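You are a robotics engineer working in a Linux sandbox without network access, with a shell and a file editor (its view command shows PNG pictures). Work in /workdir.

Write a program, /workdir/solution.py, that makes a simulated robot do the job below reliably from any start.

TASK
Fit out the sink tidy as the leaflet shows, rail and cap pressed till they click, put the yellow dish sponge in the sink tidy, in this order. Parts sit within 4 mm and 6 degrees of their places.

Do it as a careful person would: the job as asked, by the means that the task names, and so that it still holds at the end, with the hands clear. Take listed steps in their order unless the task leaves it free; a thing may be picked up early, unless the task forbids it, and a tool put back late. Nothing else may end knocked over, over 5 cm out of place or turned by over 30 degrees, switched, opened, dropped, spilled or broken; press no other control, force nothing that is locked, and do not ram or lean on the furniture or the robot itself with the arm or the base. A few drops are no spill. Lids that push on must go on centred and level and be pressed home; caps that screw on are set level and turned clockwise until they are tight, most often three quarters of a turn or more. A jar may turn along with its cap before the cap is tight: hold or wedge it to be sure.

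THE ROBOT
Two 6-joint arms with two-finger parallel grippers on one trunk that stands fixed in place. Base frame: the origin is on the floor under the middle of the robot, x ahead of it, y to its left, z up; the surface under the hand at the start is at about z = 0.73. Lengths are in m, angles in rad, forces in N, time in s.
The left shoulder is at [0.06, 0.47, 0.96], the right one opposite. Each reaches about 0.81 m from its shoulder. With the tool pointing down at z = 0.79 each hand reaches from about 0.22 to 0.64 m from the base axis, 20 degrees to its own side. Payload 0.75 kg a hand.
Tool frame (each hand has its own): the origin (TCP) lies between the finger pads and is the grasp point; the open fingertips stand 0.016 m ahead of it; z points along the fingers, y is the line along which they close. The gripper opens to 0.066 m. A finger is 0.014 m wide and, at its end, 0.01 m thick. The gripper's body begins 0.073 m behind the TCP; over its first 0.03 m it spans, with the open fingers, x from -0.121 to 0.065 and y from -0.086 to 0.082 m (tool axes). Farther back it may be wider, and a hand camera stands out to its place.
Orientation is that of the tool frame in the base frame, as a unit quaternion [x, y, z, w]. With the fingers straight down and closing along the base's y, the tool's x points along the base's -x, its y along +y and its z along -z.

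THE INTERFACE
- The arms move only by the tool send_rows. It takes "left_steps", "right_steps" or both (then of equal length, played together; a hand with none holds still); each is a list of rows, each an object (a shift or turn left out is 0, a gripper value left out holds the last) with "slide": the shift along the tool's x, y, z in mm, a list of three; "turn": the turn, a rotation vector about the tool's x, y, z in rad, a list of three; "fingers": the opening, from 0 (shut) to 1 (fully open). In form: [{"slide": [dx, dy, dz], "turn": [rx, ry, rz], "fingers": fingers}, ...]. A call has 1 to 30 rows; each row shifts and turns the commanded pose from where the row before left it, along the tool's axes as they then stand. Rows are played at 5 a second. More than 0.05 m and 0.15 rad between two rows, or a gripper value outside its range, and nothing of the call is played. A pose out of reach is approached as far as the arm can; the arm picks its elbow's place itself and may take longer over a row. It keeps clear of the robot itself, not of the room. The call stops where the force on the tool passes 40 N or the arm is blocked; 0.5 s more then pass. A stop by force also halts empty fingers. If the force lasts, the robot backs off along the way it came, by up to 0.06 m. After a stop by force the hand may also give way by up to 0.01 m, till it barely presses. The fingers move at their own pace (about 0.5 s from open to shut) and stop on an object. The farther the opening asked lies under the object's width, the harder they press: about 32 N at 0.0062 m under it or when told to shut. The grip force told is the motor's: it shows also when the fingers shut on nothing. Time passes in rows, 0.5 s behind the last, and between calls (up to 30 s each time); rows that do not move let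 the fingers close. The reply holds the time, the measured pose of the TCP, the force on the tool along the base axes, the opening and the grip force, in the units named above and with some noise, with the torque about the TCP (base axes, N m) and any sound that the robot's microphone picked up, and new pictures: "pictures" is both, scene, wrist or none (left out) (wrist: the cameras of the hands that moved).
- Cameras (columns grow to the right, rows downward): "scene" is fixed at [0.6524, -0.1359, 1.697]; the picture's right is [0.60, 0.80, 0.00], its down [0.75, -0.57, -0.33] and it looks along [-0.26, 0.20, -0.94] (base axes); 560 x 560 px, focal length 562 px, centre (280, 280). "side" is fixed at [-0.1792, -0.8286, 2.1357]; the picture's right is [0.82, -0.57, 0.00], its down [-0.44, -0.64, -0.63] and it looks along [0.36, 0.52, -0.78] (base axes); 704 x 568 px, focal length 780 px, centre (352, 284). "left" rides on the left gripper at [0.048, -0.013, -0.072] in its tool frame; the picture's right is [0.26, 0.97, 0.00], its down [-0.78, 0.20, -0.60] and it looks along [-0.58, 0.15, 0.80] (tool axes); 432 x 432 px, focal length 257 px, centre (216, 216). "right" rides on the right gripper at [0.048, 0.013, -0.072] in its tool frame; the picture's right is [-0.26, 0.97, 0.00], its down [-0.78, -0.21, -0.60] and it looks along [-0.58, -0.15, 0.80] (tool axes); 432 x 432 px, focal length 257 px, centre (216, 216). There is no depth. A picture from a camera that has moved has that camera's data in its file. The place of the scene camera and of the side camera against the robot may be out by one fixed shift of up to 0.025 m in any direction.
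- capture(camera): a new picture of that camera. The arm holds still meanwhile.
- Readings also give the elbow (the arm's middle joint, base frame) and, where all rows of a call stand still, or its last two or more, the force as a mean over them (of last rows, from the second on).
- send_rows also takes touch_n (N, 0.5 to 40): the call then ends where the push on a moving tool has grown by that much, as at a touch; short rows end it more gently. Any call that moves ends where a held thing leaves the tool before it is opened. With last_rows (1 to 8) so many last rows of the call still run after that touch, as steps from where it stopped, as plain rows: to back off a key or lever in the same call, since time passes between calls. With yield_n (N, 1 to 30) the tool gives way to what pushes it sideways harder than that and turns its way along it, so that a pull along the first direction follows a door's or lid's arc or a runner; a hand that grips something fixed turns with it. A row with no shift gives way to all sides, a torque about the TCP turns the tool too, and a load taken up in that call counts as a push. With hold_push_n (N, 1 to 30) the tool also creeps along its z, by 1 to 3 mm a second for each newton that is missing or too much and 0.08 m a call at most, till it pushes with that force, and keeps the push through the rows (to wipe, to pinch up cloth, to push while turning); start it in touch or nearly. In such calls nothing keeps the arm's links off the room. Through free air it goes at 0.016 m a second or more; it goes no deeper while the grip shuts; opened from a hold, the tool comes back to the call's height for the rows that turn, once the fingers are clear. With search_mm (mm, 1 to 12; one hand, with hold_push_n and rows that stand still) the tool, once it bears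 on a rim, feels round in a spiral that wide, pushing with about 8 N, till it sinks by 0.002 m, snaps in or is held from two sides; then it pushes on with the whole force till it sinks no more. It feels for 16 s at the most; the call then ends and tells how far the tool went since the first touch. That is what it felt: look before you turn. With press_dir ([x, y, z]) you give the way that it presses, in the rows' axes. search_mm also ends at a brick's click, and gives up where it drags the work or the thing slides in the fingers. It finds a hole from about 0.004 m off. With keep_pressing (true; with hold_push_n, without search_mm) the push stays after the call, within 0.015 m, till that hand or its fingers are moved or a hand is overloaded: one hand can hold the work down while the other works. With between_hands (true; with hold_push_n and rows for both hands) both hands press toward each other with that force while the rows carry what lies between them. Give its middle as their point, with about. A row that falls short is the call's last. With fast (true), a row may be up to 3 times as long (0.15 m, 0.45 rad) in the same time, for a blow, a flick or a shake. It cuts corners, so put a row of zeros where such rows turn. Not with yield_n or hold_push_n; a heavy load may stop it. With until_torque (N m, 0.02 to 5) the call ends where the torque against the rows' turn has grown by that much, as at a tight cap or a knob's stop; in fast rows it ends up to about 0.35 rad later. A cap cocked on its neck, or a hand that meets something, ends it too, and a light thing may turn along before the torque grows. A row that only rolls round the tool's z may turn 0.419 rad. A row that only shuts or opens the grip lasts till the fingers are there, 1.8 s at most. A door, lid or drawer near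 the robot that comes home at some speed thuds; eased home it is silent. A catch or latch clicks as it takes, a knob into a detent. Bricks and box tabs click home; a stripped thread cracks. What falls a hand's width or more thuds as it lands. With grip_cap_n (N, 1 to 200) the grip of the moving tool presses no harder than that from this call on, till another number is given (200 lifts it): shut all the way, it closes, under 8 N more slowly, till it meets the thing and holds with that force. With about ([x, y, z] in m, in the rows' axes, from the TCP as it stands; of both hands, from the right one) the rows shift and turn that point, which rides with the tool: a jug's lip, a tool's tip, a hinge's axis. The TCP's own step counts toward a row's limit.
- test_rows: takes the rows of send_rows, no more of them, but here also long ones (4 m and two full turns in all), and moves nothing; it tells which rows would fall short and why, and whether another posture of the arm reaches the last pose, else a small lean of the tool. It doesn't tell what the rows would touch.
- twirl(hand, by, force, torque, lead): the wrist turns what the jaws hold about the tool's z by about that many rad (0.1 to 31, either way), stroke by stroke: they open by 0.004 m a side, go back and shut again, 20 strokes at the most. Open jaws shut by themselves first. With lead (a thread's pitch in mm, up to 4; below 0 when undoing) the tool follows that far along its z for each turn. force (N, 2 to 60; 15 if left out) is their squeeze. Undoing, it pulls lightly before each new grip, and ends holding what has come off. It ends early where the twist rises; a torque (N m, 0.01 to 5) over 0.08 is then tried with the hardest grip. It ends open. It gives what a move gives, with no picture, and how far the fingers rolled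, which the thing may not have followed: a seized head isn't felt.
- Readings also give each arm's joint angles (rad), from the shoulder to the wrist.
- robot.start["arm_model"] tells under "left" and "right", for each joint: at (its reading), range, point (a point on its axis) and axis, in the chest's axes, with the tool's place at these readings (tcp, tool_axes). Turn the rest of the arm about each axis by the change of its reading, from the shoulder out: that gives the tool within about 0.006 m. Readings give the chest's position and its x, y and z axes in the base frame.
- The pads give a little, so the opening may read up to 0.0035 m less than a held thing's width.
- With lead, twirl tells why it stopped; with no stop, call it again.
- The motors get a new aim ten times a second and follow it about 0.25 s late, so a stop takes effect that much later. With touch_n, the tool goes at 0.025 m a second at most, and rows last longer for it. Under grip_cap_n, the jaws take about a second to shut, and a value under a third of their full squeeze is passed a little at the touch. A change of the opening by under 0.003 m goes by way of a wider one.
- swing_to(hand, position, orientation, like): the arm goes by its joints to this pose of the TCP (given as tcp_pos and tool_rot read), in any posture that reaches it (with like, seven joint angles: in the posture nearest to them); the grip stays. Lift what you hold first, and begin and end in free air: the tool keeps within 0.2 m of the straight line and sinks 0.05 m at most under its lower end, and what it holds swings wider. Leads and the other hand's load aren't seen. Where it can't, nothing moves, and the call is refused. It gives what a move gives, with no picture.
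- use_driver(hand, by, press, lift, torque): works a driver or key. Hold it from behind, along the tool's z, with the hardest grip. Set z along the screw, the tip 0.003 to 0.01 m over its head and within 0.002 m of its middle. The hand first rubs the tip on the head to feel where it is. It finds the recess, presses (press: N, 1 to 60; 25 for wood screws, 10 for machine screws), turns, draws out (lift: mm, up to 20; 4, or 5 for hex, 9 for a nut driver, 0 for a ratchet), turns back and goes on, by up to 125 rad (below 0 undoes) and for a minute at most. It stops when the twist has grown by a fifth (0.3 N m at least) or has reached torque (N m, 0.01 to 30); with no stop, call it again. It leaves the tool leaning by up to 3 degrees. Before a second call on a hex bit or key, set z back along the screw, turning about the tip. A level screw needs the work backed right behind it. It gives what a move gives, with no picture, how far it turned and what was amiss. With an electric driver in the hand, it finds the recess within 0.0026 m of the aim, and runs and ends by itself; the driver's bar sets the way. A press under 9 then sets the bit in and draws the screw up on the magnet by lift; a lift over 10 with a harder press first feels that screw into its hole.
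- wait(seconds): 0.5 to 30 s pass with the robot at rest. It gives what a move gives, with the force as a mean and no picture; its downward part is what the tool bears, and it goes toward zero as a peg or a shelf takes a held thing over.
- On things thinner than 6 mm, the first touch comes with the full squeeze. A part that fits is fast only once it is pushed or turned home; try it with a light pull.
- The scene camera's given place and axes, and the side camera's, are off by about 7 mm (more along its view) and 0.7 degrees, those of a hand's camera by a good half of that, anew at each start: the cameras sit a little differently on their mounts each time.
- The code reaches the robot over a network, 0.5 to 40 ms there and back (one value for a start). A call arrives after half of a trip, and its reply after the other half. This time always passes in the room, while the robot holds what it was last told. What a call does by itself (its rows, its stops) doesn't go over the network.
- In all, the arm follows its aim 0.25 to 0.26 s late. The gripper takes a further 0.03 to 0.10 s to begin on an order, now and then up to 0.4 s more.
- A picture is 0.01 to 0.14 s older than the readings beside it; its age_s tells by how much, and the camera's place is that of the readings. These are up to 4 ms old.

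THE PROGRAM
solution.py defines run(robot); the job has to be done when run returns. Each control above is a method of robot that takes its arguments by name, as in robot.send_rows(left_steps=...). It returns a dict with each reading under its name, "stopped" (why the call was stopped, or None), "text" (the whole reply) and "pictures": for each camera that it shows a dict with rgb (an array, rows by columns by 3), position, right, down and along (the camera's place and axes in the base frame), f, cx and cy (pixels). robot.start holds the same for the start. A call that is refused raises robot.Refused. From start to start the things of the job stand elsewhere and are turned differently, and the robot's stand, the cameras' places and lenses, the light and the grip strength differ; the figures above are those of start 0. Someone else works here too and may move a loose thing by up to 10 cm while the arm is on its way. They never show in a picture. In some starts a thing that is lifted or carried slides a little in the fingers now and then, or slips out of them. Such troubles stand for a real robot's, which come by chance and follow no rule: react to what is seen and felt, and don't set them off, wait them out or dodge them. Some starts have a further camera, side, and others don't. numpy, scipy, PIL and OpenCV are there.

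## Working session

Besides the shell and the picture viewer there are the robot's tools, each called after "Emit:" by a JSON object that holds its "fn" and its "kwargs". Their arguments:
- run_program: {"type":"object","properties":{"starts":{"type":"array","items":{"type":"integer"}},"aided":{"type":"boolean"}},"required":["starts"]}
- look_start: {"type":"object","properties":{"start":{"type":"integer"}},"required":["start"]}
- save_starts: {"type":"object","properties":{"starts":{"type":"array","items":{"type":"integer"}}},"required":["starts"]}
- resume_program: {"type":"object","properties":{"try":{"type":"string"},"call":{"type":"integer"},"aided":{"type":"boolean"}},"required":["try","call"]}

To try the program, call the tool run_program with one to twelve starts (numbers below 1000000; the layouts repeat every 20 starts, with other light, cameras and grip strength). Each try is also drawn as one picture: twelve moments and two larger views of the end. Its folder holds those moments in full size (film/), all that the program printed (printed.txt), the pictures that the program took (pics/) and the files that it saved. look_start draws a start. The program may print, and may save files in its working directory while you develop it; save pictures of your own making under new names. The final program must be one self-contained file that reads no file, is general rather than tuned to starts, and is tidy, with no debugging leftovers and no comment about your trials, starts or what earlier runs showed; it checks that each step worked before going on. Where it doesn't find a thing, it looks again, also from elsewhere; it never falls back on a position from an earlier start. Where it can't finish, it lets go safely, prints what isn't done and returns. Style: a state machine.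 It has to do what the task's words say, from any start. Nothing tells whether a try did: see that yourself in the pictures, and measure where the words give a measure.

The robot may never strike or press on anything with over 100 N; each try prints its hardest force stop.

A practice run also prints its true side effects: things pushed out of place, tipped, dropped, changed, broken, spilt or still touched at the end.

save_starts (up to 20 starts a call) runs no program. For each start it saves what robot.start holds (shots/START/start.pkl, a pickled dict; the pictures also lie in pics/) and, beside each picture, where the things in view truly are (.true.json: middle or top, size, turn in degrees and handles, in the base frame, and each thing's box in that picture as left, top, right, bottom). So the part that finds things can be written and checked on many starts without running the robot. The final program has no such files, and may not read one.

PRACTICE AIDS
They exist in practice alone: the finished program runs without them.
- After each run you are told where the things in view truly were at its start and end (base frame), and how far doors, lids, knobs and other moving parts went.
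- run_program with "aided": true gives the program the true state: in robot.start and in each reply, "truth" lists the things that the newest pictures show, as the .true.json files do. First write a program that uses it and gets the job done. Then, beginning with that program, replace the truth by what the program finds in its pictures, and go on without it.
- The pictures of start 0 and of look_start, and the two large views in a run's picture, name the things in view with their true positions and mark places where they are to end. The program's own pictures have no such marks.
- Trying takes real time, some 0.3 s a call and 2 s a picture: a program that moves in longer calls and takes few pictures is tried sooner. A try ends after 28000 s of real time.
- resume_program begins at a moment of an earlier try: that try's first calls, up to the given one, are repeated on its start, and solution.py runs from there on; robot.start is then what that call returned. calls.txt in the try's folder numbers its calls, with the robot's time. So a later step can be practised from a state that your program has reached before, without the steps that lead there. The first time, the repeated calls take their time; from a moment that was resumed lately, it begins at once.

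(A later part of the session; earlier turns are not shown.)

```bash
cd /workdir && cat src/j_steps.py
```

```text
# ---------------------------------------------------------------- the steps of the leaflet

def spins(count):
    return [pose(rz(2 * np.pi * k / count)) for k in range(count)]


def seats(points, count, tilts=(0,), half_length=0):
    """Poses of a thing on its base, each with a cost for being tilted or off the first point."""
    return [((norm(np.subtract(point, points[0])) / 32) ** 2 + (tilt / 25) ** 2,
             shift(MM * (point + UP * half_length * abs(np.sin(tilt * DEG)))) @ spin @ pose(ry(tilt * DEG)))
            for point, spin, tilt in product(points, spins(count), tilts)]


PITCHES = (-30, -15, 0, 10, 20, 30, 40)
STEEP = PITCHES + (-135, -120, -105, -88, -70, -55, -42, 48, 58, 70, 88, 105, 120)
ROLLS = (0,) + tuple(side * roll for roll in (15, 28, 40, 55, 70, 80, 88, 96, 104) for side in (1, -1))


def grasps(points, depths=(0,), yaws=(0,), pitches=PITCHES, rolls=(0,)):
    """Tool poses in a thing's frame that reach so far past a point; leaning and later choices cost more."""
    return [(cost + (pitch / 45) ** 2 + (roll / 35) ** 2 + (depths[0] - depth) / 8,
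             tool_pose(T[:3, 3], yaw * DEG, pitch * DEG, roll * DEG) @ shift(0, 0, depth * MM))
            for (cost, T), depth, yaw, pitch, roll in product(seats(points, 1), depths, yaws, pitches, rolls)]


@dataclass
class Step:
    name: str
    base: str           # the thing that it goes into or onto, or None for the table
    seats: list         # (cost, pose on the base) when it is home
    symmetry: list
    grasps: list
    square: tuple       # its axes that shut fingers turn square to the line along which they close
    width: float        # between the fingers
    depth: float        # from first meeting the base to being home
    play: float         # how well it has to be aimed
    clicks: bool = False
    watched: tuple = ()     # points of it that its own hand's camera cannot see
    squeeze: float = 200
    slack: tuple = (3.5 * MM, 5 * DEG)

    @property
    def wide(self):
        return min(self.width + 0.02, FULL_WIDTH)

    @property
    def loose(self):
        return self.width + 0.009

    def towards(self, base, local):
        """The same move, but to another place."""
        return replace(self, base=base, seats=[(0, local @ spin) for spin in self.symmetry], clicks=False,
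                       depth=self.depth if base else 0.01, play=self.play if base else 3 * MM)

    def is_home(self, belief, lenience=1):
        if self.name not in belief.things or self.base not in belief.things or belief.parent[self.name] in HANDS:
            return False
        local = inv(belief.pose(self.base)) @ belief.pose(self.name)
        turn = wrap(yaw_of(local), np.pi) if self.name in ("grid", "rail") else 0
        errors = norm(local[:3, 3] - self.seats[0][1][:3, 3]), np.hypot(tilt_of(local), turn)
        return all(error < lenience * limit for error, limit in zip(errors, self.slack))


STEPS = [
    Step("grid", "tidy", seats([(-31.1, 0, 5)], 2), spins(2),
         grasps([(87, 0, 53), (87, 12, 53), (87, -12, 53)], yaws=(90, -90), pitches=PITCHES + (-40, 48)),
         square=(1, 2), width=0.0116, depth=0.031, play=1.2 * MM, slack=(4 * MM, 5 * DEG)),
    Step("rail", "tidy", seats([(-31.1, 73.6, 7.5)], 2), spins(2),
         grasps([(0, 0, 114.6), (-30, 0, 114.6)], (3.6, -10), pitches=PITCHES + (48,), rolls=ROLLS),
         square=(0,), width=0.0144, depth=0.0295, play=1.0 * MM, clicks=True, watched=((-75, 0, 3), (75, 0, 3))),
    Step("bottle", "tidy", seats([(94.7, 31.4, 5)], 24), spins(24), grasps([(0, 0, 68)], (0, -10), pitches=STEEP),
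         square=(2,), width=0.0514, depth=0.031, play=1.2 * MM),
    Step("cap", "bottle", seats([(0, 0, 97.5)], 24), spins(24), grasps([(0, 0, 11)], (-8.5, -12), pitches=STEEP),
         square=(2,), width=0.0272, depth=0.0095, play=1.0 * MM, clicks=True),
    Step("brush", "tidy", seats([(94.9, -31.2, 5)], 24), spins(24), grasps([(0, 0, 64)], (-6, -11), pitches=STEEP),
         square=(2,), width=0.0374, depth=0.031, play=1.0 * MM, slack=(3 * MM, 5 * DEG)),
    Step("sponge", "tidy", seats([(-31, 0, 12), (-45, 0, 12), (-15, 0, 12), (-45, 0, 22), (-15, 0, 22)], 24, (0, -25, 25), 43),
         spins(2), grasps([(0, 0, 29), (-15, 0, 29), (15, 0, 29)]),
         square=(0, 2), width=0.054, depth=0.024, play=4 * MM, squeeze=8, slack=(35 * MM, 25 * DEG)),
]
IN_BLOCK = ("block", shift(0, 0, 0.008))
HOVER = 0.015
NEAR = 0.035
LIFT = 0.05
EASY = 3.0


def plan_place(room, step, grasp, limit=np.inf):
    """The cost and the tool pose of the easiest way to seat a thing that is held with this grasp."""
    base = room.belief.pose(step.base)
    return best_pose(room, [(cost, base @ seat @ grasp) for cost, seat in step.seats],
                     (lambda T: raised(T, step.depth + HOVER), backed), step.loose, limit)


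def plan_pick(belief, step, limit=np.inf):
    """The cost, hand and grasp that make both taking and seating the thing easiest."""
    rooms = {hand: Room(belief, hand, without=[step.name]) for hand in HANDS}
    thing, best = belief.pose(step.name), (np.inf, None, None)
    for lean, grasp in sorted(step.grasps, key=lambda entry: entry[0]):
        for hand, room in rooms.items() if lean < limit else ():
            taking, T = best_pose(room, [(lean, thing @ spin @ grasp) for spin in step.symmetry],
                                  (backed, lambda T: raised(T, LIFT)), step.loose, limit)
            cost = taking + plan_place(room, step, grasp, limit - taking)[0] if taking < limit else np.inf
            if cost < limit:
                best, limit = (cost, hand, inv(thing) @ T), cost
    return best


def known_ground(belief):
    """The half-planes around all things' feet, within which there is sure to be table."""
    feet = [apply(belief.pose(name), SHAPES[name].points[SHAPES[name].points[:, 2] < 0.005]) for name in belief.things]
    return ConvexHull(np.vstack(feet)[:, :2]).equations


def free_spots(belief, name, rest, ground):
    """Poses of a thing on the known and free part of the table: some midway between the arms, some handy for one."""
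    dots = np.vstack([apply(belief.pose(other), SHAPES[other].dots) for other in belief.things if other != name])
    corners = apply(rest, SHAPES[name].points)
    low, high = corners.min(0)[:2], corners.max(0)[:2]
    spots = np.mgrid[0.2:0.7:0.02, -0.5:0.5:0.02].reshape(2, -1).T
    reach = np.array([norm(spots - SHOULDER[hand][:2], axis=1) for hand in HANDS])
    turns = [0] if name in ROUND and rest is UPRIGHT else np.arange(0, 360, 45) * DEG
    for yaw, unhandy in product(turns, (reach.max(0), abs(reach.min(0) - 0.42))):
        chosen = []
        for spot in spots[np.argsort(unhandy)]:
            T = on_table(*spot, yaw)
            known = (apply(T, corners)[:, :2] @ ground[:, :2].T + ground[:, 2]).max() < 0
            if known and all(norm(spot - other) > 0.05 for other in chosen):
                local = apply(inv(T), dots)[:, :2]
                if np.maximum(low - local, local - high).max(1).min() > 0.02:
                    chosen.append(spot)
                    yield T @ rest
            if len(chosen) == max(2, 8 // len(turns)):
                break


def plan_detour(belief, step, rest, ground, limit):
    """The cost, step, hand and grasp for setting a thing down in a given way where it is easier to take."""
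    best, before = (np.inf, step, None, None), belief.save()
    for spot in list(free_spots(belief, step.name, rest, ground)):
        onward = step if rest is UPRIGHT or step.name == "rail" else step.towards(None, on_table(*spot[:2, 3]))
        belief.hang(step.name, None, spot, spread(1, 1))
        second = plan_pick(belief, onward, limit - 1)[0] + 0.5
        belief.restore(before)
        detour = step.towards(None, spot)
        first, hand, grasp = plan_pick(belief, detour, limit - second)
        note("detour", spot[:2, 3], first, second) if hand else 0  # dev
        if hand:
            limit = first + second
            best = (limit, detour, hand, grasp)
        if rest is not UPRIGHT and hand:
            break
    return best


def plan_move(belief, step, ground):
    """The step, hand and grasp for the next move: straight home, else by way of the table, upright or lying."""
    cost, hand, grasp = plan_pick(belief, step)
    note("direct", step.name, cost, hand)  # dev
    best, toppled = (cost, step, hand, grasp), tilt_of(belief.pose(step.name)) > 1
    if cost > EASY and step.name != "rail":
        best = min(best, plan_detour(belief, step, UPRIGHT, ground, cost), key=lambda plan: plan[0])
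    if best[0] == np.inf and toppled:
        best = plan_detour(belief, step, resting(step.name, TOPPLED[step.name][0]), ground, np.inf)
    return best[1:]
```

```bash
cd /workdir && cat src/a_geom.py src/b_shape.py src/c_models.py src/d_view.py
```

```text
from collections import Counter
from copy import deepcopy
from dataclasses import dataclass, replace
from functools import cached_property
from itertools import product

import cv2
import numpy as np
from scipy.ndimage import distance_transform_edt, map_coordinates, maximum_filter
from scipy.spatial import ConvexHull
from scipy.spatial.transform import Rotation

DEG = np.pi / 180
MM = 0.001
TABLE_Z = 0.73
UP = np.array([0.0, 0.0, 1.0])
HANDS = ("left", "right")
inv = np.linalg.inv
norm = np.linalg.norm


# ---------------------------------------------------------------- poses

def rot(v):
    return cv2.Rodrigues(np.asarray(v, float))[0]


def rotvec(T):
    return Rotation.from_matrix(T[:3, :3]).as_rotvec()


def pose(R=None, p=(0, 0, 0)):
    T = np.eye(4)
    if R is not None:
        T[:3, :3] = R
    T[:3, 3] = p
    return T


def shift(x, y=None, z=None):
    return pose(None, x if y is None else (x, y, z))


def rx(a):
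    c, s = np.cos(a), np.sin(a)
    return np.array([[1, 0, 0], [0, c, -s], [0, s, c]])


def ry(a):
    c, s = np.cos(a), np.sin(a)
    return np.array([[c, 0, s], [0, 1, 0], [-s, 0, c]])


def rz(a):
    c, s = np.cos(a), np.sin(a)
    return np.array([[c, -s, 0], [s, c, 0], [0, 0, 1]])


def on_table(x, y, yaw=0.0):
    return pose(rz(yaw), (x, y, TABLE_Z))


def yaw_of(T):
    return np.arctan2(T[1, 0], T[0, 0])


def tilt_of(T):
    return np.arccos(np.clip(T[2, 2], -1, 1))


def wrap(a, period=2 * np.pi):
    return (a + period / 2) % period - period / 2


def apply(T, points):
    return np.asarray(points, float) @ T[:3, :3].T + T[:3, 3]


def nudge(T, d):
    """T shifted by d[:3] and turned by d[3:] about its own origin, in base axes."""
    return pose(rot(d[3:]) @ T[:3, :3], T[:3, 3] + d[:3])


def gap(A, B):
    """The nudge that takes A to B."""
    return np.r_[B[:3, 3] - A[:3, 3], rotvec(B @ inv(A))]


def tool_pose(p, yaw=0.0, pitch=0.0, roll=0.0):
    """Fingers down, turned by yaw; pitch leans them to the way the camera faces, roll sideways."""
    return pose(rz(yaw) @ rx(roll) @ ry(np.pi - pitch), p)


# ---------------------------------------------------------------- shapes

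NOTHING, BLUE, ORANGE, WOOD, BLACK, YELLOW, PALE, STEEL, SLOT, RIM, HOLE, CHROME, BRISTLE, INK, FINGER, MASK = range(16)


class Shape:
    """A rigid union of convex solids, each given as (material, corner points)."""

    def __init__(self, solids):
        self.solids = [points for _, points in solids]
        self.points = np.vstack(self.solids)
        self.material = np.array([m for m, _ in solids])
        planes, first, edges, faces, owner, count = [], [], [], [], [], 0
        for k, (_, points) in enumerate(solids):
            hull = ConvexHull(points)
            first.append(sum(map(len, planes)))
            planes.append(np.unique(hull.equations.round(6), axis=0))
            for i, j in np.argwhere(hull.neighbors > np.arange(len(hull.neighbors))[:, None]):
                a, b = hull.equations[i], hull.equations[hull.neighbors[i, j]]
                if a[:3] @ b[:3] < 0.99999:
                    edges.append(np.delete(hull.simplices[i], j) + count)
                    faces.append((a, b))
                    owner.append(k)
            count += len(points)
        self.planes, self.first = np.vstack(planes), np.array(first)
        self.edges, self.faces, self.owner = np.array(edges), np.array(faces), np.array(owner)
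        self.centres = np.array([np.mean(p, axis=0) for _, p in solids])
        self.middle = (self.points.min(0) + self.points.max(0)) / 2
        self.radius = norm(self.points - self.middle, axis=1).max()

    @cached_property
    def dots(self):
        """Points all over the surface."""
        spacing, dots = np.clip(self.radius / 18, 0.005, 0.015), []
        for corners in self.solids:
            for a, b, c in corners[ConvexHull(corners).simplices]:
                n = 1 + int(max(norm(b - a), norm(c - a)) / spacing)
                u, v = np.triu_indices(n + 1)
                dots.append(a + np.outer(u, b - a) / n + np.outer(n - v, c - a) / n)
        dots = np.vstack(dots)
        return dots[np.unique((dots / spacing).round(), axis=0, return_index=True)[1]]

    def cast(self, origin, rays):
        """Depth and solid that each ray meets first; inf where it meets none."""
        depth, solid = np.full(len(rays), np.inf), np.zeros(len(rays), int)
        near = norm(np.cross(rays, self.middle - origin), axis=1) < self.radius * norm(rays, axis=1)
        if near.any():
            slope = self.planes[:, :3].astype("f4") @ rays[near].T.astype("f4") + np.float32(1e-12)
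            t = -(self.planes @ np.r_[origin, 1]).astype("f4")[:, None] / slope
            enter = np.maximum.reduceat(np.where(slope < 0, t, -9), self.first)
            leave = np.minimum.reduceat(np.where(slope > 0, t, 9), self.first)
            enter = np.where((enter < leave) & (enter > 0), enter, np.inf)
            depth[near], solid[near] = enter.min(0), enter.argmin(0)
        return depth, solid

    def distance(self, points):
        """A lower bound of each point's distance from the shape, below zero inside."""
        return np.maximum.reduceat(self.planes[:, :3] @ points.T + self.planes[:, 3:], self.first).min(0)


def box(x0, x1, y0, y1, z0, z1):
    return MM * np.array([(x, y, z) for x in (x0, x1) for y in (y0, y1) for z in (z0, z1)], float)


def disc(r, z, x=0.0, y=0.0, n=24):
    a = np.arange(n) * 2 * np.pi / n
    r = r * (1 + 3.3 / n ** 2)
    return MM * np.c_[x + r * np.cos(a), y + r * np.sin(a), np.full(n, z)]


def turned(profile, x=0.0, y=0.0, n=24):
    """A convex solid of revolution from (radius, height) pairs."""
    return np.vstack([disc(r, z, x, y, n) for r, z in profile])


def rounded(hx, hy, r, z, x=0.0, y=0.0):
    a = np.array([k * 90 + j * 30 for k in range(4) for j in range(4)]) * DEG
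    sx, sy = np.repeat([1, -1, -1, 1], 4), np.repeat([1, 1, -1, -1], 4)
    return MM * np.c_[x + sx * (hx - r) + r * np.cos(a), y + sy * (hy - r) + r * np.sin(a), np.full(16, z)]


def rod(a, b, r, n=16):
    a, b = np.array(a, float) * MM, np.array(b, float) * MM
    u = (b - a) / norm(b - a)
    circle = disc(r, 0, n=n) @ np.array([np.cross([0, 1, 0], u), [0, 1, 0], u])
    return np.vstack([a + circle, b + circle])


# ---------------------------------------------------------------- the things, in mm

def tidy_solids():
    """Origin under the middle of the body; x points to the pockets, y to the sockets."""
    rings = [rounded(124.8, 62.2, 4, 0), rounded(128, 65.7, 5, 32.1), rounded(128, 65.7, 5, 34.1),
             rounded(126.8, 64.5, 3.8, 35.1), rounded(122.3, 59.7, 1.5, 1.5), rounded(124, 61.7, 1, 35.1)]
    pieces = [[4 * k + j for j in range(4)] for k in range(4)] + [[4 * k + 3, (4 * k + 4) % 16] for k in range(4)]
    solids = [(BLUE, np.vstack([ring[piece] for ring in rings])) for piece in pieces]
    solids += [(BLUE, box(-123, 123, -60, 60, 1.5, 5)),
               (BLUE, box(62.3, 65.9, -61, 61, 1, 34.2)), (RIM, box(62.3, 65.9, -57, 57, 34.2, 34.25)),
               (BLUE, box(64.1, 124, -1.8, 1.8, 1, 34.2)), (RIM, box(68, 120, -1.8, 1.8, 34.2, 34.25))]
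    for x in (-106.2, 44.0):
        solids += [(BLUE, turned([(9, 0), (9, 34.3)], x, 73.6, 16)), (HOLE, turned([(4.2, 34.3), (4.2, 34.35)], x, 73.6, 16))]
    return solids


def grid_solids():
    solids = [(STEEL, box(-89.1, 89.1, -57.5, 57.5, 3.3, 4.8))]
    for s in (1, -1):
        solids += [(SLOT, box(x - 1.5, x + 1.5, s * 5.2, s * 48.9, 4.8, 4.85)) for x in np.linspace(-70, 70, 11)]
        tab = [rounded(5.8 - e, 18 - e, 3.5 - e, z, s * 87) for e, z in ((2, 41.8), (0, 43.8), (0, 57.1), (2, 59.1))]
        solids += [(BLACK, np.vstack(tab)), (MASK, box(s * 84, s * 87, -16, 16, 4.8, 41.8))]
    return solids


def rail_solids():
    """Origin midway between the feet of the legs."""
    bend = [(58.7 + 16.3 * np.cos(a), 98.3 + 16.3 * np.sin(a)) for a in np.linspace(0, np.pi / 2, 4)]
    wire = [(75, 0)] + bend + [(44.8, 114.6)]
    return [(BLACK, rod((-44.8, 0, 114.6), (44.8, 0, 114.6), 7.2))] + [
        (CHROME, rod((s * a[0], 0, a[1]), (s * b[0], 0, b[1]), 3.7, 12)) for s in (1, -1) for a, b in zip(wire, wire[1:])]


def bowl_solids():
    bands = ((STEEL, ((98, 0), (94, 0), (123, 73), (119, 73))), (RIM, ((124, 73), (118, 73), (124, 74), (118, 74))))
    return [(material, MM * np.array([(r * np.cos(b), r * np.sin(b), z) for b in (a, a + np.pi / 12) for r, z in band]))
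            for a in np.arange(24) * np.pi / 12 for material, band in bands]


def leaflet_solids():
    """A card that leans back from its lower edge, with the larger drawings on it."""
    lean = ry(-60 * DEG).T
    drawing = np.array([(h, y, z) for h, y in ((3, 45), (25, 18), (0, -45), (-27, -18)) for z in (0, 0.5)])
    centres = ((196, 152), (187, 52), (176, -49), (182, -150), (52, 53), (60, -50), (64, -151))
    return [(PALE, box(0, 306, -210, 210, -3, 0) @ lean)] + [(INK, MM * (drawing + (h, y, 0)) @ lean) for h, y in centres]


def finger_solids(side):
    """In the tool frame, with the pad at y = 0."""
    tip = [(x, y, 15.6) for x in (-1.1, 8.8) for y in (-0.1, 1.6)]
    middle = [(x, y, -25) for x in (-15.3, 17) for y in (3.7, 19)]
    root = [(x, y, z) for x, z, ys in ((25, -37, (5, 19)), (30, -49, (6, 25)), (-26, -56, (7, 24)), (10, -67, (8, 24)))
            for y in ys]
    return [(FINGER, MM * np.array(tip + middle) * [1, side, 1]), (MASK, MM * np.array(middle + root) * [1, side, 1])]


SHAPES = {name: Shape(solids) for name, solids in {
    "tidy": tidy_solids(),
    "grid": grid_solids(),
    "rail": rail_solids(),
    "block": [(WOOD, box(-94.5, 94.5, -24.8, 24.8, 0, 39.3))],
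    "bottle": [(ORANGE, turned([(23.5, 0), (25.7, 3), (25.7, 37.2)])), (PALE, turned([(25.7, 37.2), (25.7, 71.6)])),
               (ORANGE, turned([(25.7, 71.6), (25.7, 78.1), (23.8, 83.5), (14.4, 92.8)])),
               (ORANGE, turned([(13.8, 92.8), (13.8, 96.9)], n=16)),
               (ORANGE, turned([(9.2, 96.9), (9.2, 105.1), (8, 106.3)], n=16))],
    "cap": [(BLACK, turned([(13.6, 0), (13.6, 16.6), (12.6, 17.6)])), (BLACK, turned([(4.5, 17.6), (3.8, 26.4)], n=12))],
    "brush": [(BRISTLE, turned([(24.6, 0), (20.8, 23.7)])),
              (WOOD, turned([(20.8, 23.7), (22.8, 26.7), (22.8, 35.8), (12.4, 43.4)])),
              (WOOD, turned([(12.4, 48.8), (18.7, 56.6), (18.6, 72.1), (11.6, 77), (4, 78)])),
              (MASK, turned([(12, 43.4), (12, 48.8)], n=12))],
    "sponge": [(YELLOW, box(-43, 43, -27, 27, 7, 32)), (MASK, box(-43, 43, -27, 27, 0, 7))],
    "bowl": bowl_solids(),
    "leaflet": leaflet_solids(),
    "stand": [(MASK, box(-60, 178, -640, 640, 790, 833))],
    "finger+": finger_solids(1),
    "finger-": finger_solids(-1),
    "gripper": [(MASK, box(-22, 22, -86, 86, -100, -73)), (MASK, box(-121, -20, -28, 28, -135, -73)),
                (MASK, box(-30, 30, -38, 38, -225, -90))],
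    "lens": [(MASK, box(36, 66, -26, 26, -98, -71))],
    "forearm": [(MASK, box(-30, 300, -38, 38, -30, 30))],
    "upper arm": [(MASK, box(-35, 35, -45, 45, -30, 330))],
}.items()}
# ---------------------------------------------------------------- pictures

def ramp(x, low, high):
    return np.clip((x - low) / (high - low), 0, 1)


def coldness(colour):
    return (colour[..., 2] - colour[..., 0]) / (colour[..., 2] + colour[..., 0] + 0.12)


def looks_like(colour):
    """How well white-balanced colours fit each material, from 0 to 1."""
    light, cold = colour[..., 1], coldness(colour)
    blue, warm = ramp(cold, 0.04, 0.11), ramp(-cold, 0.05, 0.14)
    pale = (1 - blue) * (1 - warm) * ramp(light, 0.3, 0.45)
    black = ramp(light, 0.52, 0.36) * (1 - warm) * ramp(cold, 0.16, 0.09)
    fits = {BLUE: blue, RIM: blue, ORANGE: warm, WOOD: warm, YELLOW: warm, BRISTLE: ramp(-cold, 0.02, 0.08),
            BLACK: black, FINGER: black, SLOT: 1 - warm, HOLE: 1 - warm,
            PALE: pale, STEEL: np.maximum(pale, 0.5 * blue), INK: ramp(light, 0.85, 0.65)}
    return np.stack([fits.get(material, np.ones_like(light)) for material in range(MASK + 1)], -1)


class View:
    """One picture, with the place of its camera as the robot gave it."""

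    def __init__(self, name, picture):
        self.name = name
        self.given = pose(np.array([picture[k] for k in ("right", "down", "along")]).T, picture["position"])
        self.given[:3, :3] = rot(rotvec(self.given))
        self.T = self.given.copy()
        self.f, self.centre = picture["f"], np.array([picture["cx"], picture["cy"]]) - 0.5
        self.rgb = picture["rgb"]
        self.size = np.array(self.rgb.shape[1::-1])
        self.white = self.table_colour()

    def table_colour(self):
        """The colour of the bare table, or failing that of the pale parts of the picture."""
        pixels = np.mgrid[0:self.size[0]:6, 0:self.size[1]:6].reshape(2, -1).T
        colours = self.rgb[pixels[:, 1], pixels[:, 0]].astype(float)
        spots = self.on_plane(pixels, TABLE_Z)
        pale = (np.ptp(colours, axis=1) < 0.26 * colours.max(1)) & (colours[:, 1] > 0.6 * np.percentile(colours[:, 1], 93))
        table = pale & (abs(spots[:, 0] - 0.48) < 0.24) & (abs(spots[:, 1]) < 0.45)
        colours = colours[table if table.sum() > 150 else pale if pale.any() else slice(None)]
        return np.median(colours[colours[:, 1] >= np.percentile(colours[:, 1], 35)], axis=0) + 1

    def project(self, points):
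        local = (np.asarray(points) - self.T[:3, 3]) @ self.T[:3, :3]
        return local[..., :2] / np.maximum(local[..., 2:], 1e-3) * self.f + self.centre

    def depth(self, points):
        return (np.asarray(points) - self.T[:3, 3]) @ self.T[:3, 2]

    def rays(self, pixels):
        flat = (np.asarray(pixels, float) - self.centre) / self.f
        return np.concatenate([flat, np.ones_like(flat[..., :1])], -1) @ self.T[:3, :3].T

    def on_plane(self, pixels, z):
        rays = self.rays(pixels)
        return self.T[:3, 3] + rays * (z - self.T[2, 3]) / np.minimum(rays[..., 2:], -1e-3)

    def inside(self, pixels, margin=0):
        return np.all((pixels >= margin) & (pixels <= self.size - 1 - margin), axis=-1)

    def sample(self, pixels):
        """White-balanced colours at the pixels."""
        return np.stack([map_coordinates(self.rgb[..., c], [pixels[..., 1], pixels[..., 0]], "f4", order=1, mode="nearest")
                         for c in range(3)], -1) / self.white

    def cast(self, scene, pixels):
        """Depth, scene entry and material seen at the pixels; scene lists (shape, pose)."""
        rays = self.rays(pixels)
        depth, which, material = np.full(len(rays), np.inf), np.full(len(rays), -1), np.zeros(len(rays), int)
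        for k, (shape, T) in enumerate(scene):
            d, solid = shape.cast(apply(inv(T), self.T[:3, 3]), rays @ T[:3, :3])
            hit = d < depth
            depth[hit], which[hit], material[hit] = d[hit], k, shape.material[solid[hit]]
        return depth, which, material


class Outline:
    """Points on the visible outlines of one shape in one view, and the picture's edges that match them."""

    def __init__(self, view, scene, k):
        shape, T = scene[k]
        facing = shape.faces @ np.r_[apply(inv(T), view.T[:3, 3]), 1] > 0
        index = np.flatnonzero((facing[:, 0] != facing[:, 1]) & (shape.material[shape.owner] != MASK))
        ends = apply(T, shape.points[shape.edges[index]])
        depth = view.depth(ends)
        index, ends = index[depth.min(1) > 0.015], ends[depth.min(1) > 0.015]
        length = np.minimum(norm(np.diff(view.project(ends), axis=1)[:, 0], axis=1), 1000)
        spacing = np.clip(length.sum() / 40, 2, 4)
        marks = np.arange(spacing / 2, length.sum(), spacing)
        e = np.searchsorted(np.cumsum(length), marks)
        self.edge, self.along = index[e], (np.cumsum(length)[e] - marks) / length[e]
        corners = shape.points[shape.edges[self.edge]]
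        self.local = corners[:, 0] + self.along[:, None] * (corners[:, 1] - corners[:, 0])
        points = apply(T, self.local)
        self.pixel = view.project(points)
        tangent = np.diff(view.project(ends[e]), axis=1)[:, 0]
        self.normal = tangent[:, ::-1] * [1, -1] / (norm(tangent, axis=1)[:, None] + 1e-9)
        inward = view.project(points + 0.01 * (apply(T, shape.centres[shape.owner[self.edge]]) - points)) - self.pixel
        self.normal *= np.where((inward * self.normal).sum(1) > 0, -1, 1)[:, None]
        self.inner = shape.material[shape.owner[self.edge]]
        self.plain = ~np.isin(self.inner, (BRISTLE, STEEL)) & ((self.inner != BLUE) | (self.local[:, 2] > 0.012))
        self.keep(view.inside(self.pixel, 3))
        n, depth = len(self.edge), view.depth(apply(T, self.local))
        d, which, material = view.cast(scene, np.vstack([self.pixel + s * self.normal for s in (-0.4, 0.4, 2, -2)]))
        d, which, material = d.reshape(4, n), which.reshape(4, n), material.reshape(4, n)
        self.outer = material[1]
        seen = (which[0] == k) & (material[0] == self.inner) & (d[1] > depth - 0.004)
        seen &= (which[3] == k) | (d[3] > depth)
        self.keep(seen & (material[1] == material[2]) & contrasts(self.inner, self.outer))

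    def keep(self, chosen):
        for key, value in vars(self).items():
            setattr(self, key, value[chosen])

    def match(self, view, reach):
        """Looks up to reach pixels to both sides of each point for an edge with the right colours."""
        steps = np.arange(-np.ceil(reach) - 2.5, np.ceil(reach) + 2.6, 0.5)
        line = self.pixel[:, None] + steps[:, None] * self.normal[:, None]
        side = (self.normal[:, ::-1] * [1, -1])[:, None]
        colour = sum(view.sample(line + s * side) for s in (-1, 0, 1)) / 3
        n, rows = len(steps), np.arange(len(self.pixel))
        change = colour[:, 5:n - 3] - colour[:, 3:n - 5]
        light = change.mean(2)
        strength = np.sqrt(light ** 2 + 4 * ((change - light[..., None]) ** 2).mean(2))
        fits = looks_like(colour)
        inner, outer = fits[rows, :, self.inner], fits[rows, :, self.outer]
        glossy = (self.inner == BLACK) & (self.outer == ORANGE)
        inner[glossy] = ramp(-coldness(colour[glossy]), 0.4, 0.25)
        fit = np.maximum(inner[:, :n - 8], inner[:, 1:n - 7]) * np.maximum(outer[:, 8:], outer[:, 7:-1])
        own = np.isin(self.inner, COLOURED) & (self.outer == NOTHING)
        fit[own] *= (1 - np.minimum(inner[own, 8:], inner[own, 7:-1])) * ramp(colour[own, 8:, 1], 0.2, 0.33)
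        darker = np.isin(self.inner, (BLACK, FINGER, SLOT, HOLE))
        fit[darker] *= light[darker] > 0
        fit[self.inner == RIM] *= light[self.inner == RIM] < 0
        peak = (strength[:, 1:-1] >= strength[:, :-2]) & (strength[:, 1:-1] > strength[:, 2:])
        quality = peak * fit[:, 1:-1] * np.sqrt(ramp(strength[:, 1:-1], 0.015, 0.2)) * view.inside(line[:, 5:-5], 2)
        best = (quality * np.exp(-0.5 * (steps[5:-5] / (0.7 * reach)) ** 2)).argmax(1)
        a, b, c = (strength[rows, best + j] for j in range(3))
        self.offset = steps[best + 5] + 0.25 * (a - c) / np.minimum(a - 2 * b + c, -1e-9) * peak[rows, best]
        self.quality = np.where(quality[rows, best] > 0.2, quality[rows, best], 0)
        self.target = self.pixel + self.offset[:, None] * self.normal
        return self

    def agreed(self):
        """For each plainly visible point, whether the picture has its edge where the model has it."""
        return ((self.quality > 0) & (abs(self.offset) < 1.2))[self.plain]


WARM = (ORANGE, WOOD, YELLOW, BRISTLE)
COLOURED = WARM + (BLUE, BLACK, FINGER)


def contrasts(inner, outer):
    """Whether an outline between these two materials shows in a picture."""
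    return ~((inner == outer) | np.isin(outer, (FINGER, MASK)) | np.isin(inner, WARM) & np.isin(outer, WARM)
             | (inner == PALE) & (outer == NOTHING) | (inner == FINGER) & (outer == BLACK)
             | (inner == RIM) & (outer != BLUE) | (inner == BLUE) & np.isin(outer, (RIM, HOLE)))
```

```bash
cd /workdir && cat src/e_kin.py src/f_belief.py
```

```text
# ---------------------------------------------------------------- arm geometry

UPPER_ARM, ELBOW_BEND, FOREARM, WRIST = np.hypot(0.3, 0.06), np.arctan2(0.06, 0.3), 0.3, 0.1997
LOWEST_JOINTS = np.array([-2.0, -1.0, 0.5, -1.9, 0.25, -2.9])
HIGHEST_JOINTS = np.array([2.0, 1.15, 2.6, 1.9, 2.1, 2.9])
FLANGE = ry(np.pi / 2)
SHOULDER = {"left": np.array([0.06, 0.47, 0.96]), "right": np.array([0.06, -0.47, 0.96])}


def links(hand, q):
    """Poses of upper arm, forearm and tool at these joint angles, and the tool's Jacobian."""
    upper = pose(rz(q[0]) @ ry(q[1] + ELBOW_BEND), SHOULDER[hand])
    fore = pose(rz(q[0]) @ ry(q[1] + q[2] - np.pi / 2), upper[:3, 3] + UPPER_ARM * upper[:3, 2])
    wrist = fore[:3, 3] + FOREARM * fore[:3, 0]
    R = fore[:3, :3] @ rx(q[3]) @ ry(q[4])
    tool = pose(R @ rx(q[5]) @ FLANGE, wrist + WRIST * R[:, 0])
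    axes = np.array([UP, upper[:3, 1], upper[:3, 1], fore[:3, 0], R[:, 1], R[:, 0]])
    pivots = np.array([upper[:3, 3], upper[:3, 3], fore[:3, 3], wrist, wrist, wrist])
    return upper, fore, tool, np.vstack([np.cross(axes, tool[:3, 3] - pivots).T, axes.T])


def forward(hand, q):
    return links(hand, q)[2]


def backward(hand, T):
    """Joint angles for a tool pose; out of reach the arm is stretched towards it."""
    wrist = T[:3, 3] - WRIST * T[:3, 2] - SHOULDER[hand]
    d = np.clip(norm(wrist), 0.05, UPPER_ARM + FOREARM - 1e-5)
    waist = np.arctan2(wrist[1], wrist[0])
    lift = np.arccos(wrist[2] / norm(wrist)) - np.arccos((UPPER_ARM ** 2 + d ** 2 - FOREARM ** 2) / (2 * UPPER_ARM * d))
    elbow = np.pi - np.arccos((UPPER_ARM ** 2 + FOREARM ** 2 - d ** 2) / (2 * UPPER_ARM * FOREARM))
    M = (rz(waist) @ ry(lift + elbow - np.pi / 2)).T @ T[:3, :3] @ FLANGE.T
    return np.array([waist, lift - ELBOW_BEND, elbow + ELBOW_BEND, np.arctan2(M[1, 0], -M[2, 0]),
                     np.arccos(np.clip(M[0, 0], -1, 1)), np.arctan2(M[0, 1], M[0, 2])])


def room_in_joints(q):
    return min((q - LOWEST_JOINTS).min(), (HIGHEST_JOINTS - q).min())


def read_pose(reply, hand):
    return pose(Rotation.from_quat(reply[hand + "_tool_rot"]).as_matrix(), reply[hand + "_tcp_pos"])


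# ---------------------------------------------------------------- what is believed about the world

def spread(shift_mm, turn_deg):
    return np.r_[np.broadcast_to(shift_mm, 3) * MM, np.broadcast_to(turn_deg, 3) * DEG]


def lever(p):
    """How a nudge of a frame moves a frame fixed to it at the offset p."""
    A = np.eye(6)
    A[:3, 3:] = np.cross(p, np.eye(3))
    return A


def both(R):
    return np.kron(np.eye(2), R)


class Belief:
    """One Kalman filter over the arms' flaws, the cameras' mounts and the poses of all things.

    Every frame hangs on a parent: the table (None), a hand, or another thing.
    """

    def __init__(self, start):
        self.parent, self.local, self.slot, self.P = {}, {}, {}, np.zeros((0, 0))
        self.joints, self.width, self.offsets, self.mount = {}, {}, {}, {}
        self.things, self.whites, self.heard = [], {}, ""
        self.take(start)
        for hand in HANDS:
            self.offsets[hand] = np.zeros(6)
            self.reserve(hand + " joints", np.full(6, 0.035))
            self.hang(hand + " base", None, on_table(0.4, 0), spread(3, 0.3))
            self.hang(hand, None, np.eye(4), spread(2, 0.3))
            self.mount[hand] = inv(read_pose(start, hand)) @ View(hand, start["pictures"][hand]).given
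            self.hang(hand + " camera", hand, self.mount[hand], spread(2.5, 0.3))
            usual = backward(hand, tool_pose((0.42, SHOULDER[hand][1] / 3, 0.82)))
            J = self.tool(hand, usual)[1][:3]
            self.refine(lambda: [(J, np.zeros(3), np.full(3, 0.007 ** -2))], 1)
        self.hang("stand", None, np.eye(4), spread(1, 0.1))
        self.hang("scene camera", None, View("scene", start["pictures"]["scene"]).given, spread(16, 0.6))

    def save(self):
        return deepcopy(vars(self))

    def restore(self, state):
        vars(self).update(deepcopy(state))

    def take(self, reply):
        """Notes sounds and the arms' readings; each move leaves the tool a little less certain."""
        self.listen(reply)
        for hand in HANDS:
            q = backward(hand, read_pose(reply, hand))
            if hand in self.slot:
                self.loosen(hand, spread(0.35, 0.09) * np.sqrt(min(1, abs(q - self.joints[hand]).max() / 0.1)))
            self.joints[hand], self.width[hand] = q, reply[hand + "_width"]

    def listen(self, reply):
        self.heard += str(reply.get("heard") or "")
        return reply

    def view(self, name, picture):
        view = View(name, picture)
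        self.whites.setdefault(name, []).append(view.white)
        view.white = np.median(self.whites[name], axis=0)
        view.T = self.pose(name + " camera")
        return view

    def reserve(self, name, sigma):
        if name not in self.slot:
            self.slot[name] = slice(len(self.P), len(self.P) + 6)
            self.P = np.pad(self.P, (0, 6))
        self.P[self.slot[name]] = self.P[:, self.slot[name]] = 0
        self.loosen(name, sigma)

    def loosen(self, name, sigma):
        self.P[self.slot[name], self.slot[name]] += np.diag(np.square(sigma))

    def hang(self, name, parent, local, sigma):
        self.parent[name], self.local[name] = parent, local.copy()
        self.reserve(name, sigma)
        if name in SHAPES and name not in self.things:
            self.things.append(name)

    def forget(self, name):
        if name in self.things:
            self.things.remove(name)

    def trackable(self):
        return [name for name in self.things if name not in ("stand", "bowl", "leaflet")]

    def footing(self, hand):
        """How the arm as a whole stands off its given place."""
        return self.local[hand + " base"] @ shift(-0.4, 0, -TABLE_Z)

    def tool(self, hand, q):
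        """The true tool pose at read joint angles, and its Jacobian."""
        base, frame = self.local[hand + " base"], self.footing(hand)
        _, _, T, arm = links(hand, q + self.offsets[hand])
        T, J = frame @ T, np.zeros((6, len(self.P)))
        J[:, self.slot[hand + " joints"]] = both(frame[:3, :3]) @ arm
        J[:, self.slot[hand + " base"]] = lever(T[:3, 3] - base[:3, 3])
        J[:, self.slot[hand]] = both(T[:3, :3])
        return T @ self.local[hand], J

    def joints_for(self, hand, T):
        """The readings at which the tool truly has this pose."""
        return backward(hand, inv(self.footing(hand)) @ T @ inv(self.local[hand])) - self.offsets[hand]

    def locate(self, name):
        """A frame's pose in the base frame, and how it changes with the filter's state."""
        if name is None:
            return np.eye(4), np.zeros((6, len(self.P)))
        if name in HANDS:
            return self.tool(name, self.joints[name])
        frame, J = self.locate(self.parent[name])
        T = frame @ self.local[name]
        J = lever(T[:3, 3] - frame[:3, 3]) @ J
        J[:, self.slot[name]] += both(frame[:3, :3])
        return T, J

    def pose(self, name):
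        return self.locate(name)[0]

    def doubt(self, name, other=None, point=(0, 0, 0)):
        """The largest standard deviation of a point of one frame against another frame."""
        (T, J), (frame, K) = self.locate(name), self.locate(other)
        p = apply(T, point)
        D = (lever(p - T[:3, 3]) @ J - lever(p - frame[:3, 3]) @ K)[:3]
        return np.sqrt(np.linalg.eigvalsh(D @ self.P @ D.T)[-1])

    def robot_parts(self, hand, q=None, width=None):
        """The parts of an arm as key: (shape, pose), as it stands or at other readings."""
        q, half = (self.joints[hand], self.width[hand] / 2) if q is None else (q, width / 2)
        upper, fore, T, _ = links(hand, q + self.offsets[hand])
        T = self.footing(hand) @ T @ self.local[hand]
        parts = {"finger+": T @ shift(0, half, 0), "finger-": T @ shift(0, -half, 0), "gripper": T, "lens": T,
                 "forearm": fore, "upper arm": upper}
        return {(hand, part): (SHAPES[part], T) for part, T in parts.items()}

    def scene(self, view):
        """Everything that a camera may see, as name: (shape, pose)."""
        scene = {name: (SHAPES[name], self.pose(name)) for name in self.things}
        for hand in HANDS:
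            scene.update({key: part for key, part in self.robot_parts(hand).items()
                          if hand != view.name or "finger" in key[1]})
        return scene

    def refine(self, measure, rounds):
        """An iterated update; measure() lists (Jacobian, residual, weight) at the present estimate, or nothing when done."""
        prior, moved = inv(self.P), np.zeros(len(self.P))
        H = prior
        for _ in range(rounds):
            terms = list(measure())
            if not terms:
                break
            H = prior + sum(J.T @ (weight[:, None] * J) for J, _, weight in terms)
            step = np.linalg.solve(H, sum(J.T @ (weight * residual) for J, residual, weight in terms) - prior @ moved)
            moved += step
            self.local = {name: nudge(T, step[self.slot[name]]) for name, T in self.local.items()}
            self.offsets = {hand: q + step[self.slot[hand + " joints"]] for hand, q in self.offsets.items()}
        self.P = inv(H)
        self.P = (self.P + self.P.T) / 2

    def pixel_jacobian(self, view, frame, points, normals):
        """How points riding on a frame move along the normals in a picture."""
        (T, J), (camera, K) = self.locate(frame), self.locate(view.name + " camera")
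        flat = (view.project(points) - view.centre) / view.f
        g = np.c_[normals, -(flat * normals).sum(1)] * (view.f / view.depth(points))[:, None] @ camera[:3, :3].T
        return np.c_[g, np.cross(points - T[:3, 3], g)] @ J - np.c_[g, np.cross(points - camera[:3, 3], g)] @ K

    def pin(self, view, name, seen):
        """Draws the estimate towards the rough pose at which a search saw a thing in a view."""
        shape = SHAPES[name]
        local = np.repeat(shape.middle + 0.5 * shape.radius * np.array([[1, 0, 0], [-1, 0, 0], [0, 1, 0], [0, -1, 0]]), 2, 0)
        targets, normals = view.project(apply(seen, local)), np.tile(np.eye(2), (4, 1))

        def measure():
            view.T = self.pose(view.name + " camera")
            points = apply(self.pose(name), local)
            offsets = ((targets - view.project(points)) * normals).sum(1)
            return [(self.pixel_jacobian(view, name, points, normals), offsets, np.full(8, 2.5 ** -2))]
        self.refine(measure, 3)
        view.T = self.pose(view.name + " camera")

    def fit(self, views, names):
        """Fits the outlines of the named things; tells for each (points in sight, share that match)."""
        reach, outlines, calm = {}, {}, []

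        def measure():
            if sum(calm) == 2:
                return
            for view in views:
                view.T = self.pose(view.name + " camera")
                scene = self.scene(view)
                for key in names:
                    T, last = scene[key][1], outlines.pop((view, key), None)
                    outline = Outline(view, list(scene.values()), list(scene).index(key))
                    if len(outline.pixel) < 6:
                        continue
                    J = self.pixel_jacobian(view, key if key in SHAPES else key[0], apply(T, outline.local), outline.normal)
                    if last is None:
                        r = min(2 + 3 * np.sqrt(((J @ self.P) * J).sum(1).max()), 24)
                    else:
                        moved = norm(view.project(apply(T, last.local)) - last.pixel, axis=1).max()
                        r = np.clip(2 + 3 * moved, 0.55 * reach[view, key], reach[view, key])
                    r = reach[view, key] = max(r, FINE_REACH)
                    outlines[view, key] = outline.match(view, r)
                    weight = outline.quality / (1 + (outline.offset / max(0.6, r / 3)) ** 2)
                    weight *= np.where(outline.plain & ~np.isin(outline.inner, (CHROME, RIM)), 1, 0.3)
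                    weight *= (outline.inner != SLOT) | (r < 5)
                    yield J, outline.offset, weight / max(0.35, r / 7) ** 2 / (1 + weight.sum() / 25)
            calm.append(all(reach[key] == FINE_REACH for key in outlines))
        self.refine(measure, 10)
        for view in views:
            view.T = self.pose(view.name + " camera")
            view.outlines = {key: outline for (seen_in, key), outline in outlines.items() if seen_in is view}
        agreed = {key: np.concatenate([[]] + [v.outlines[key].agreed() for v in views if key in v.outlines]) for key in names}
        return {key: (len(a), a.mean()) for key, a in agreed.items() if len(a)}


FINE_REACH = 2.5
```

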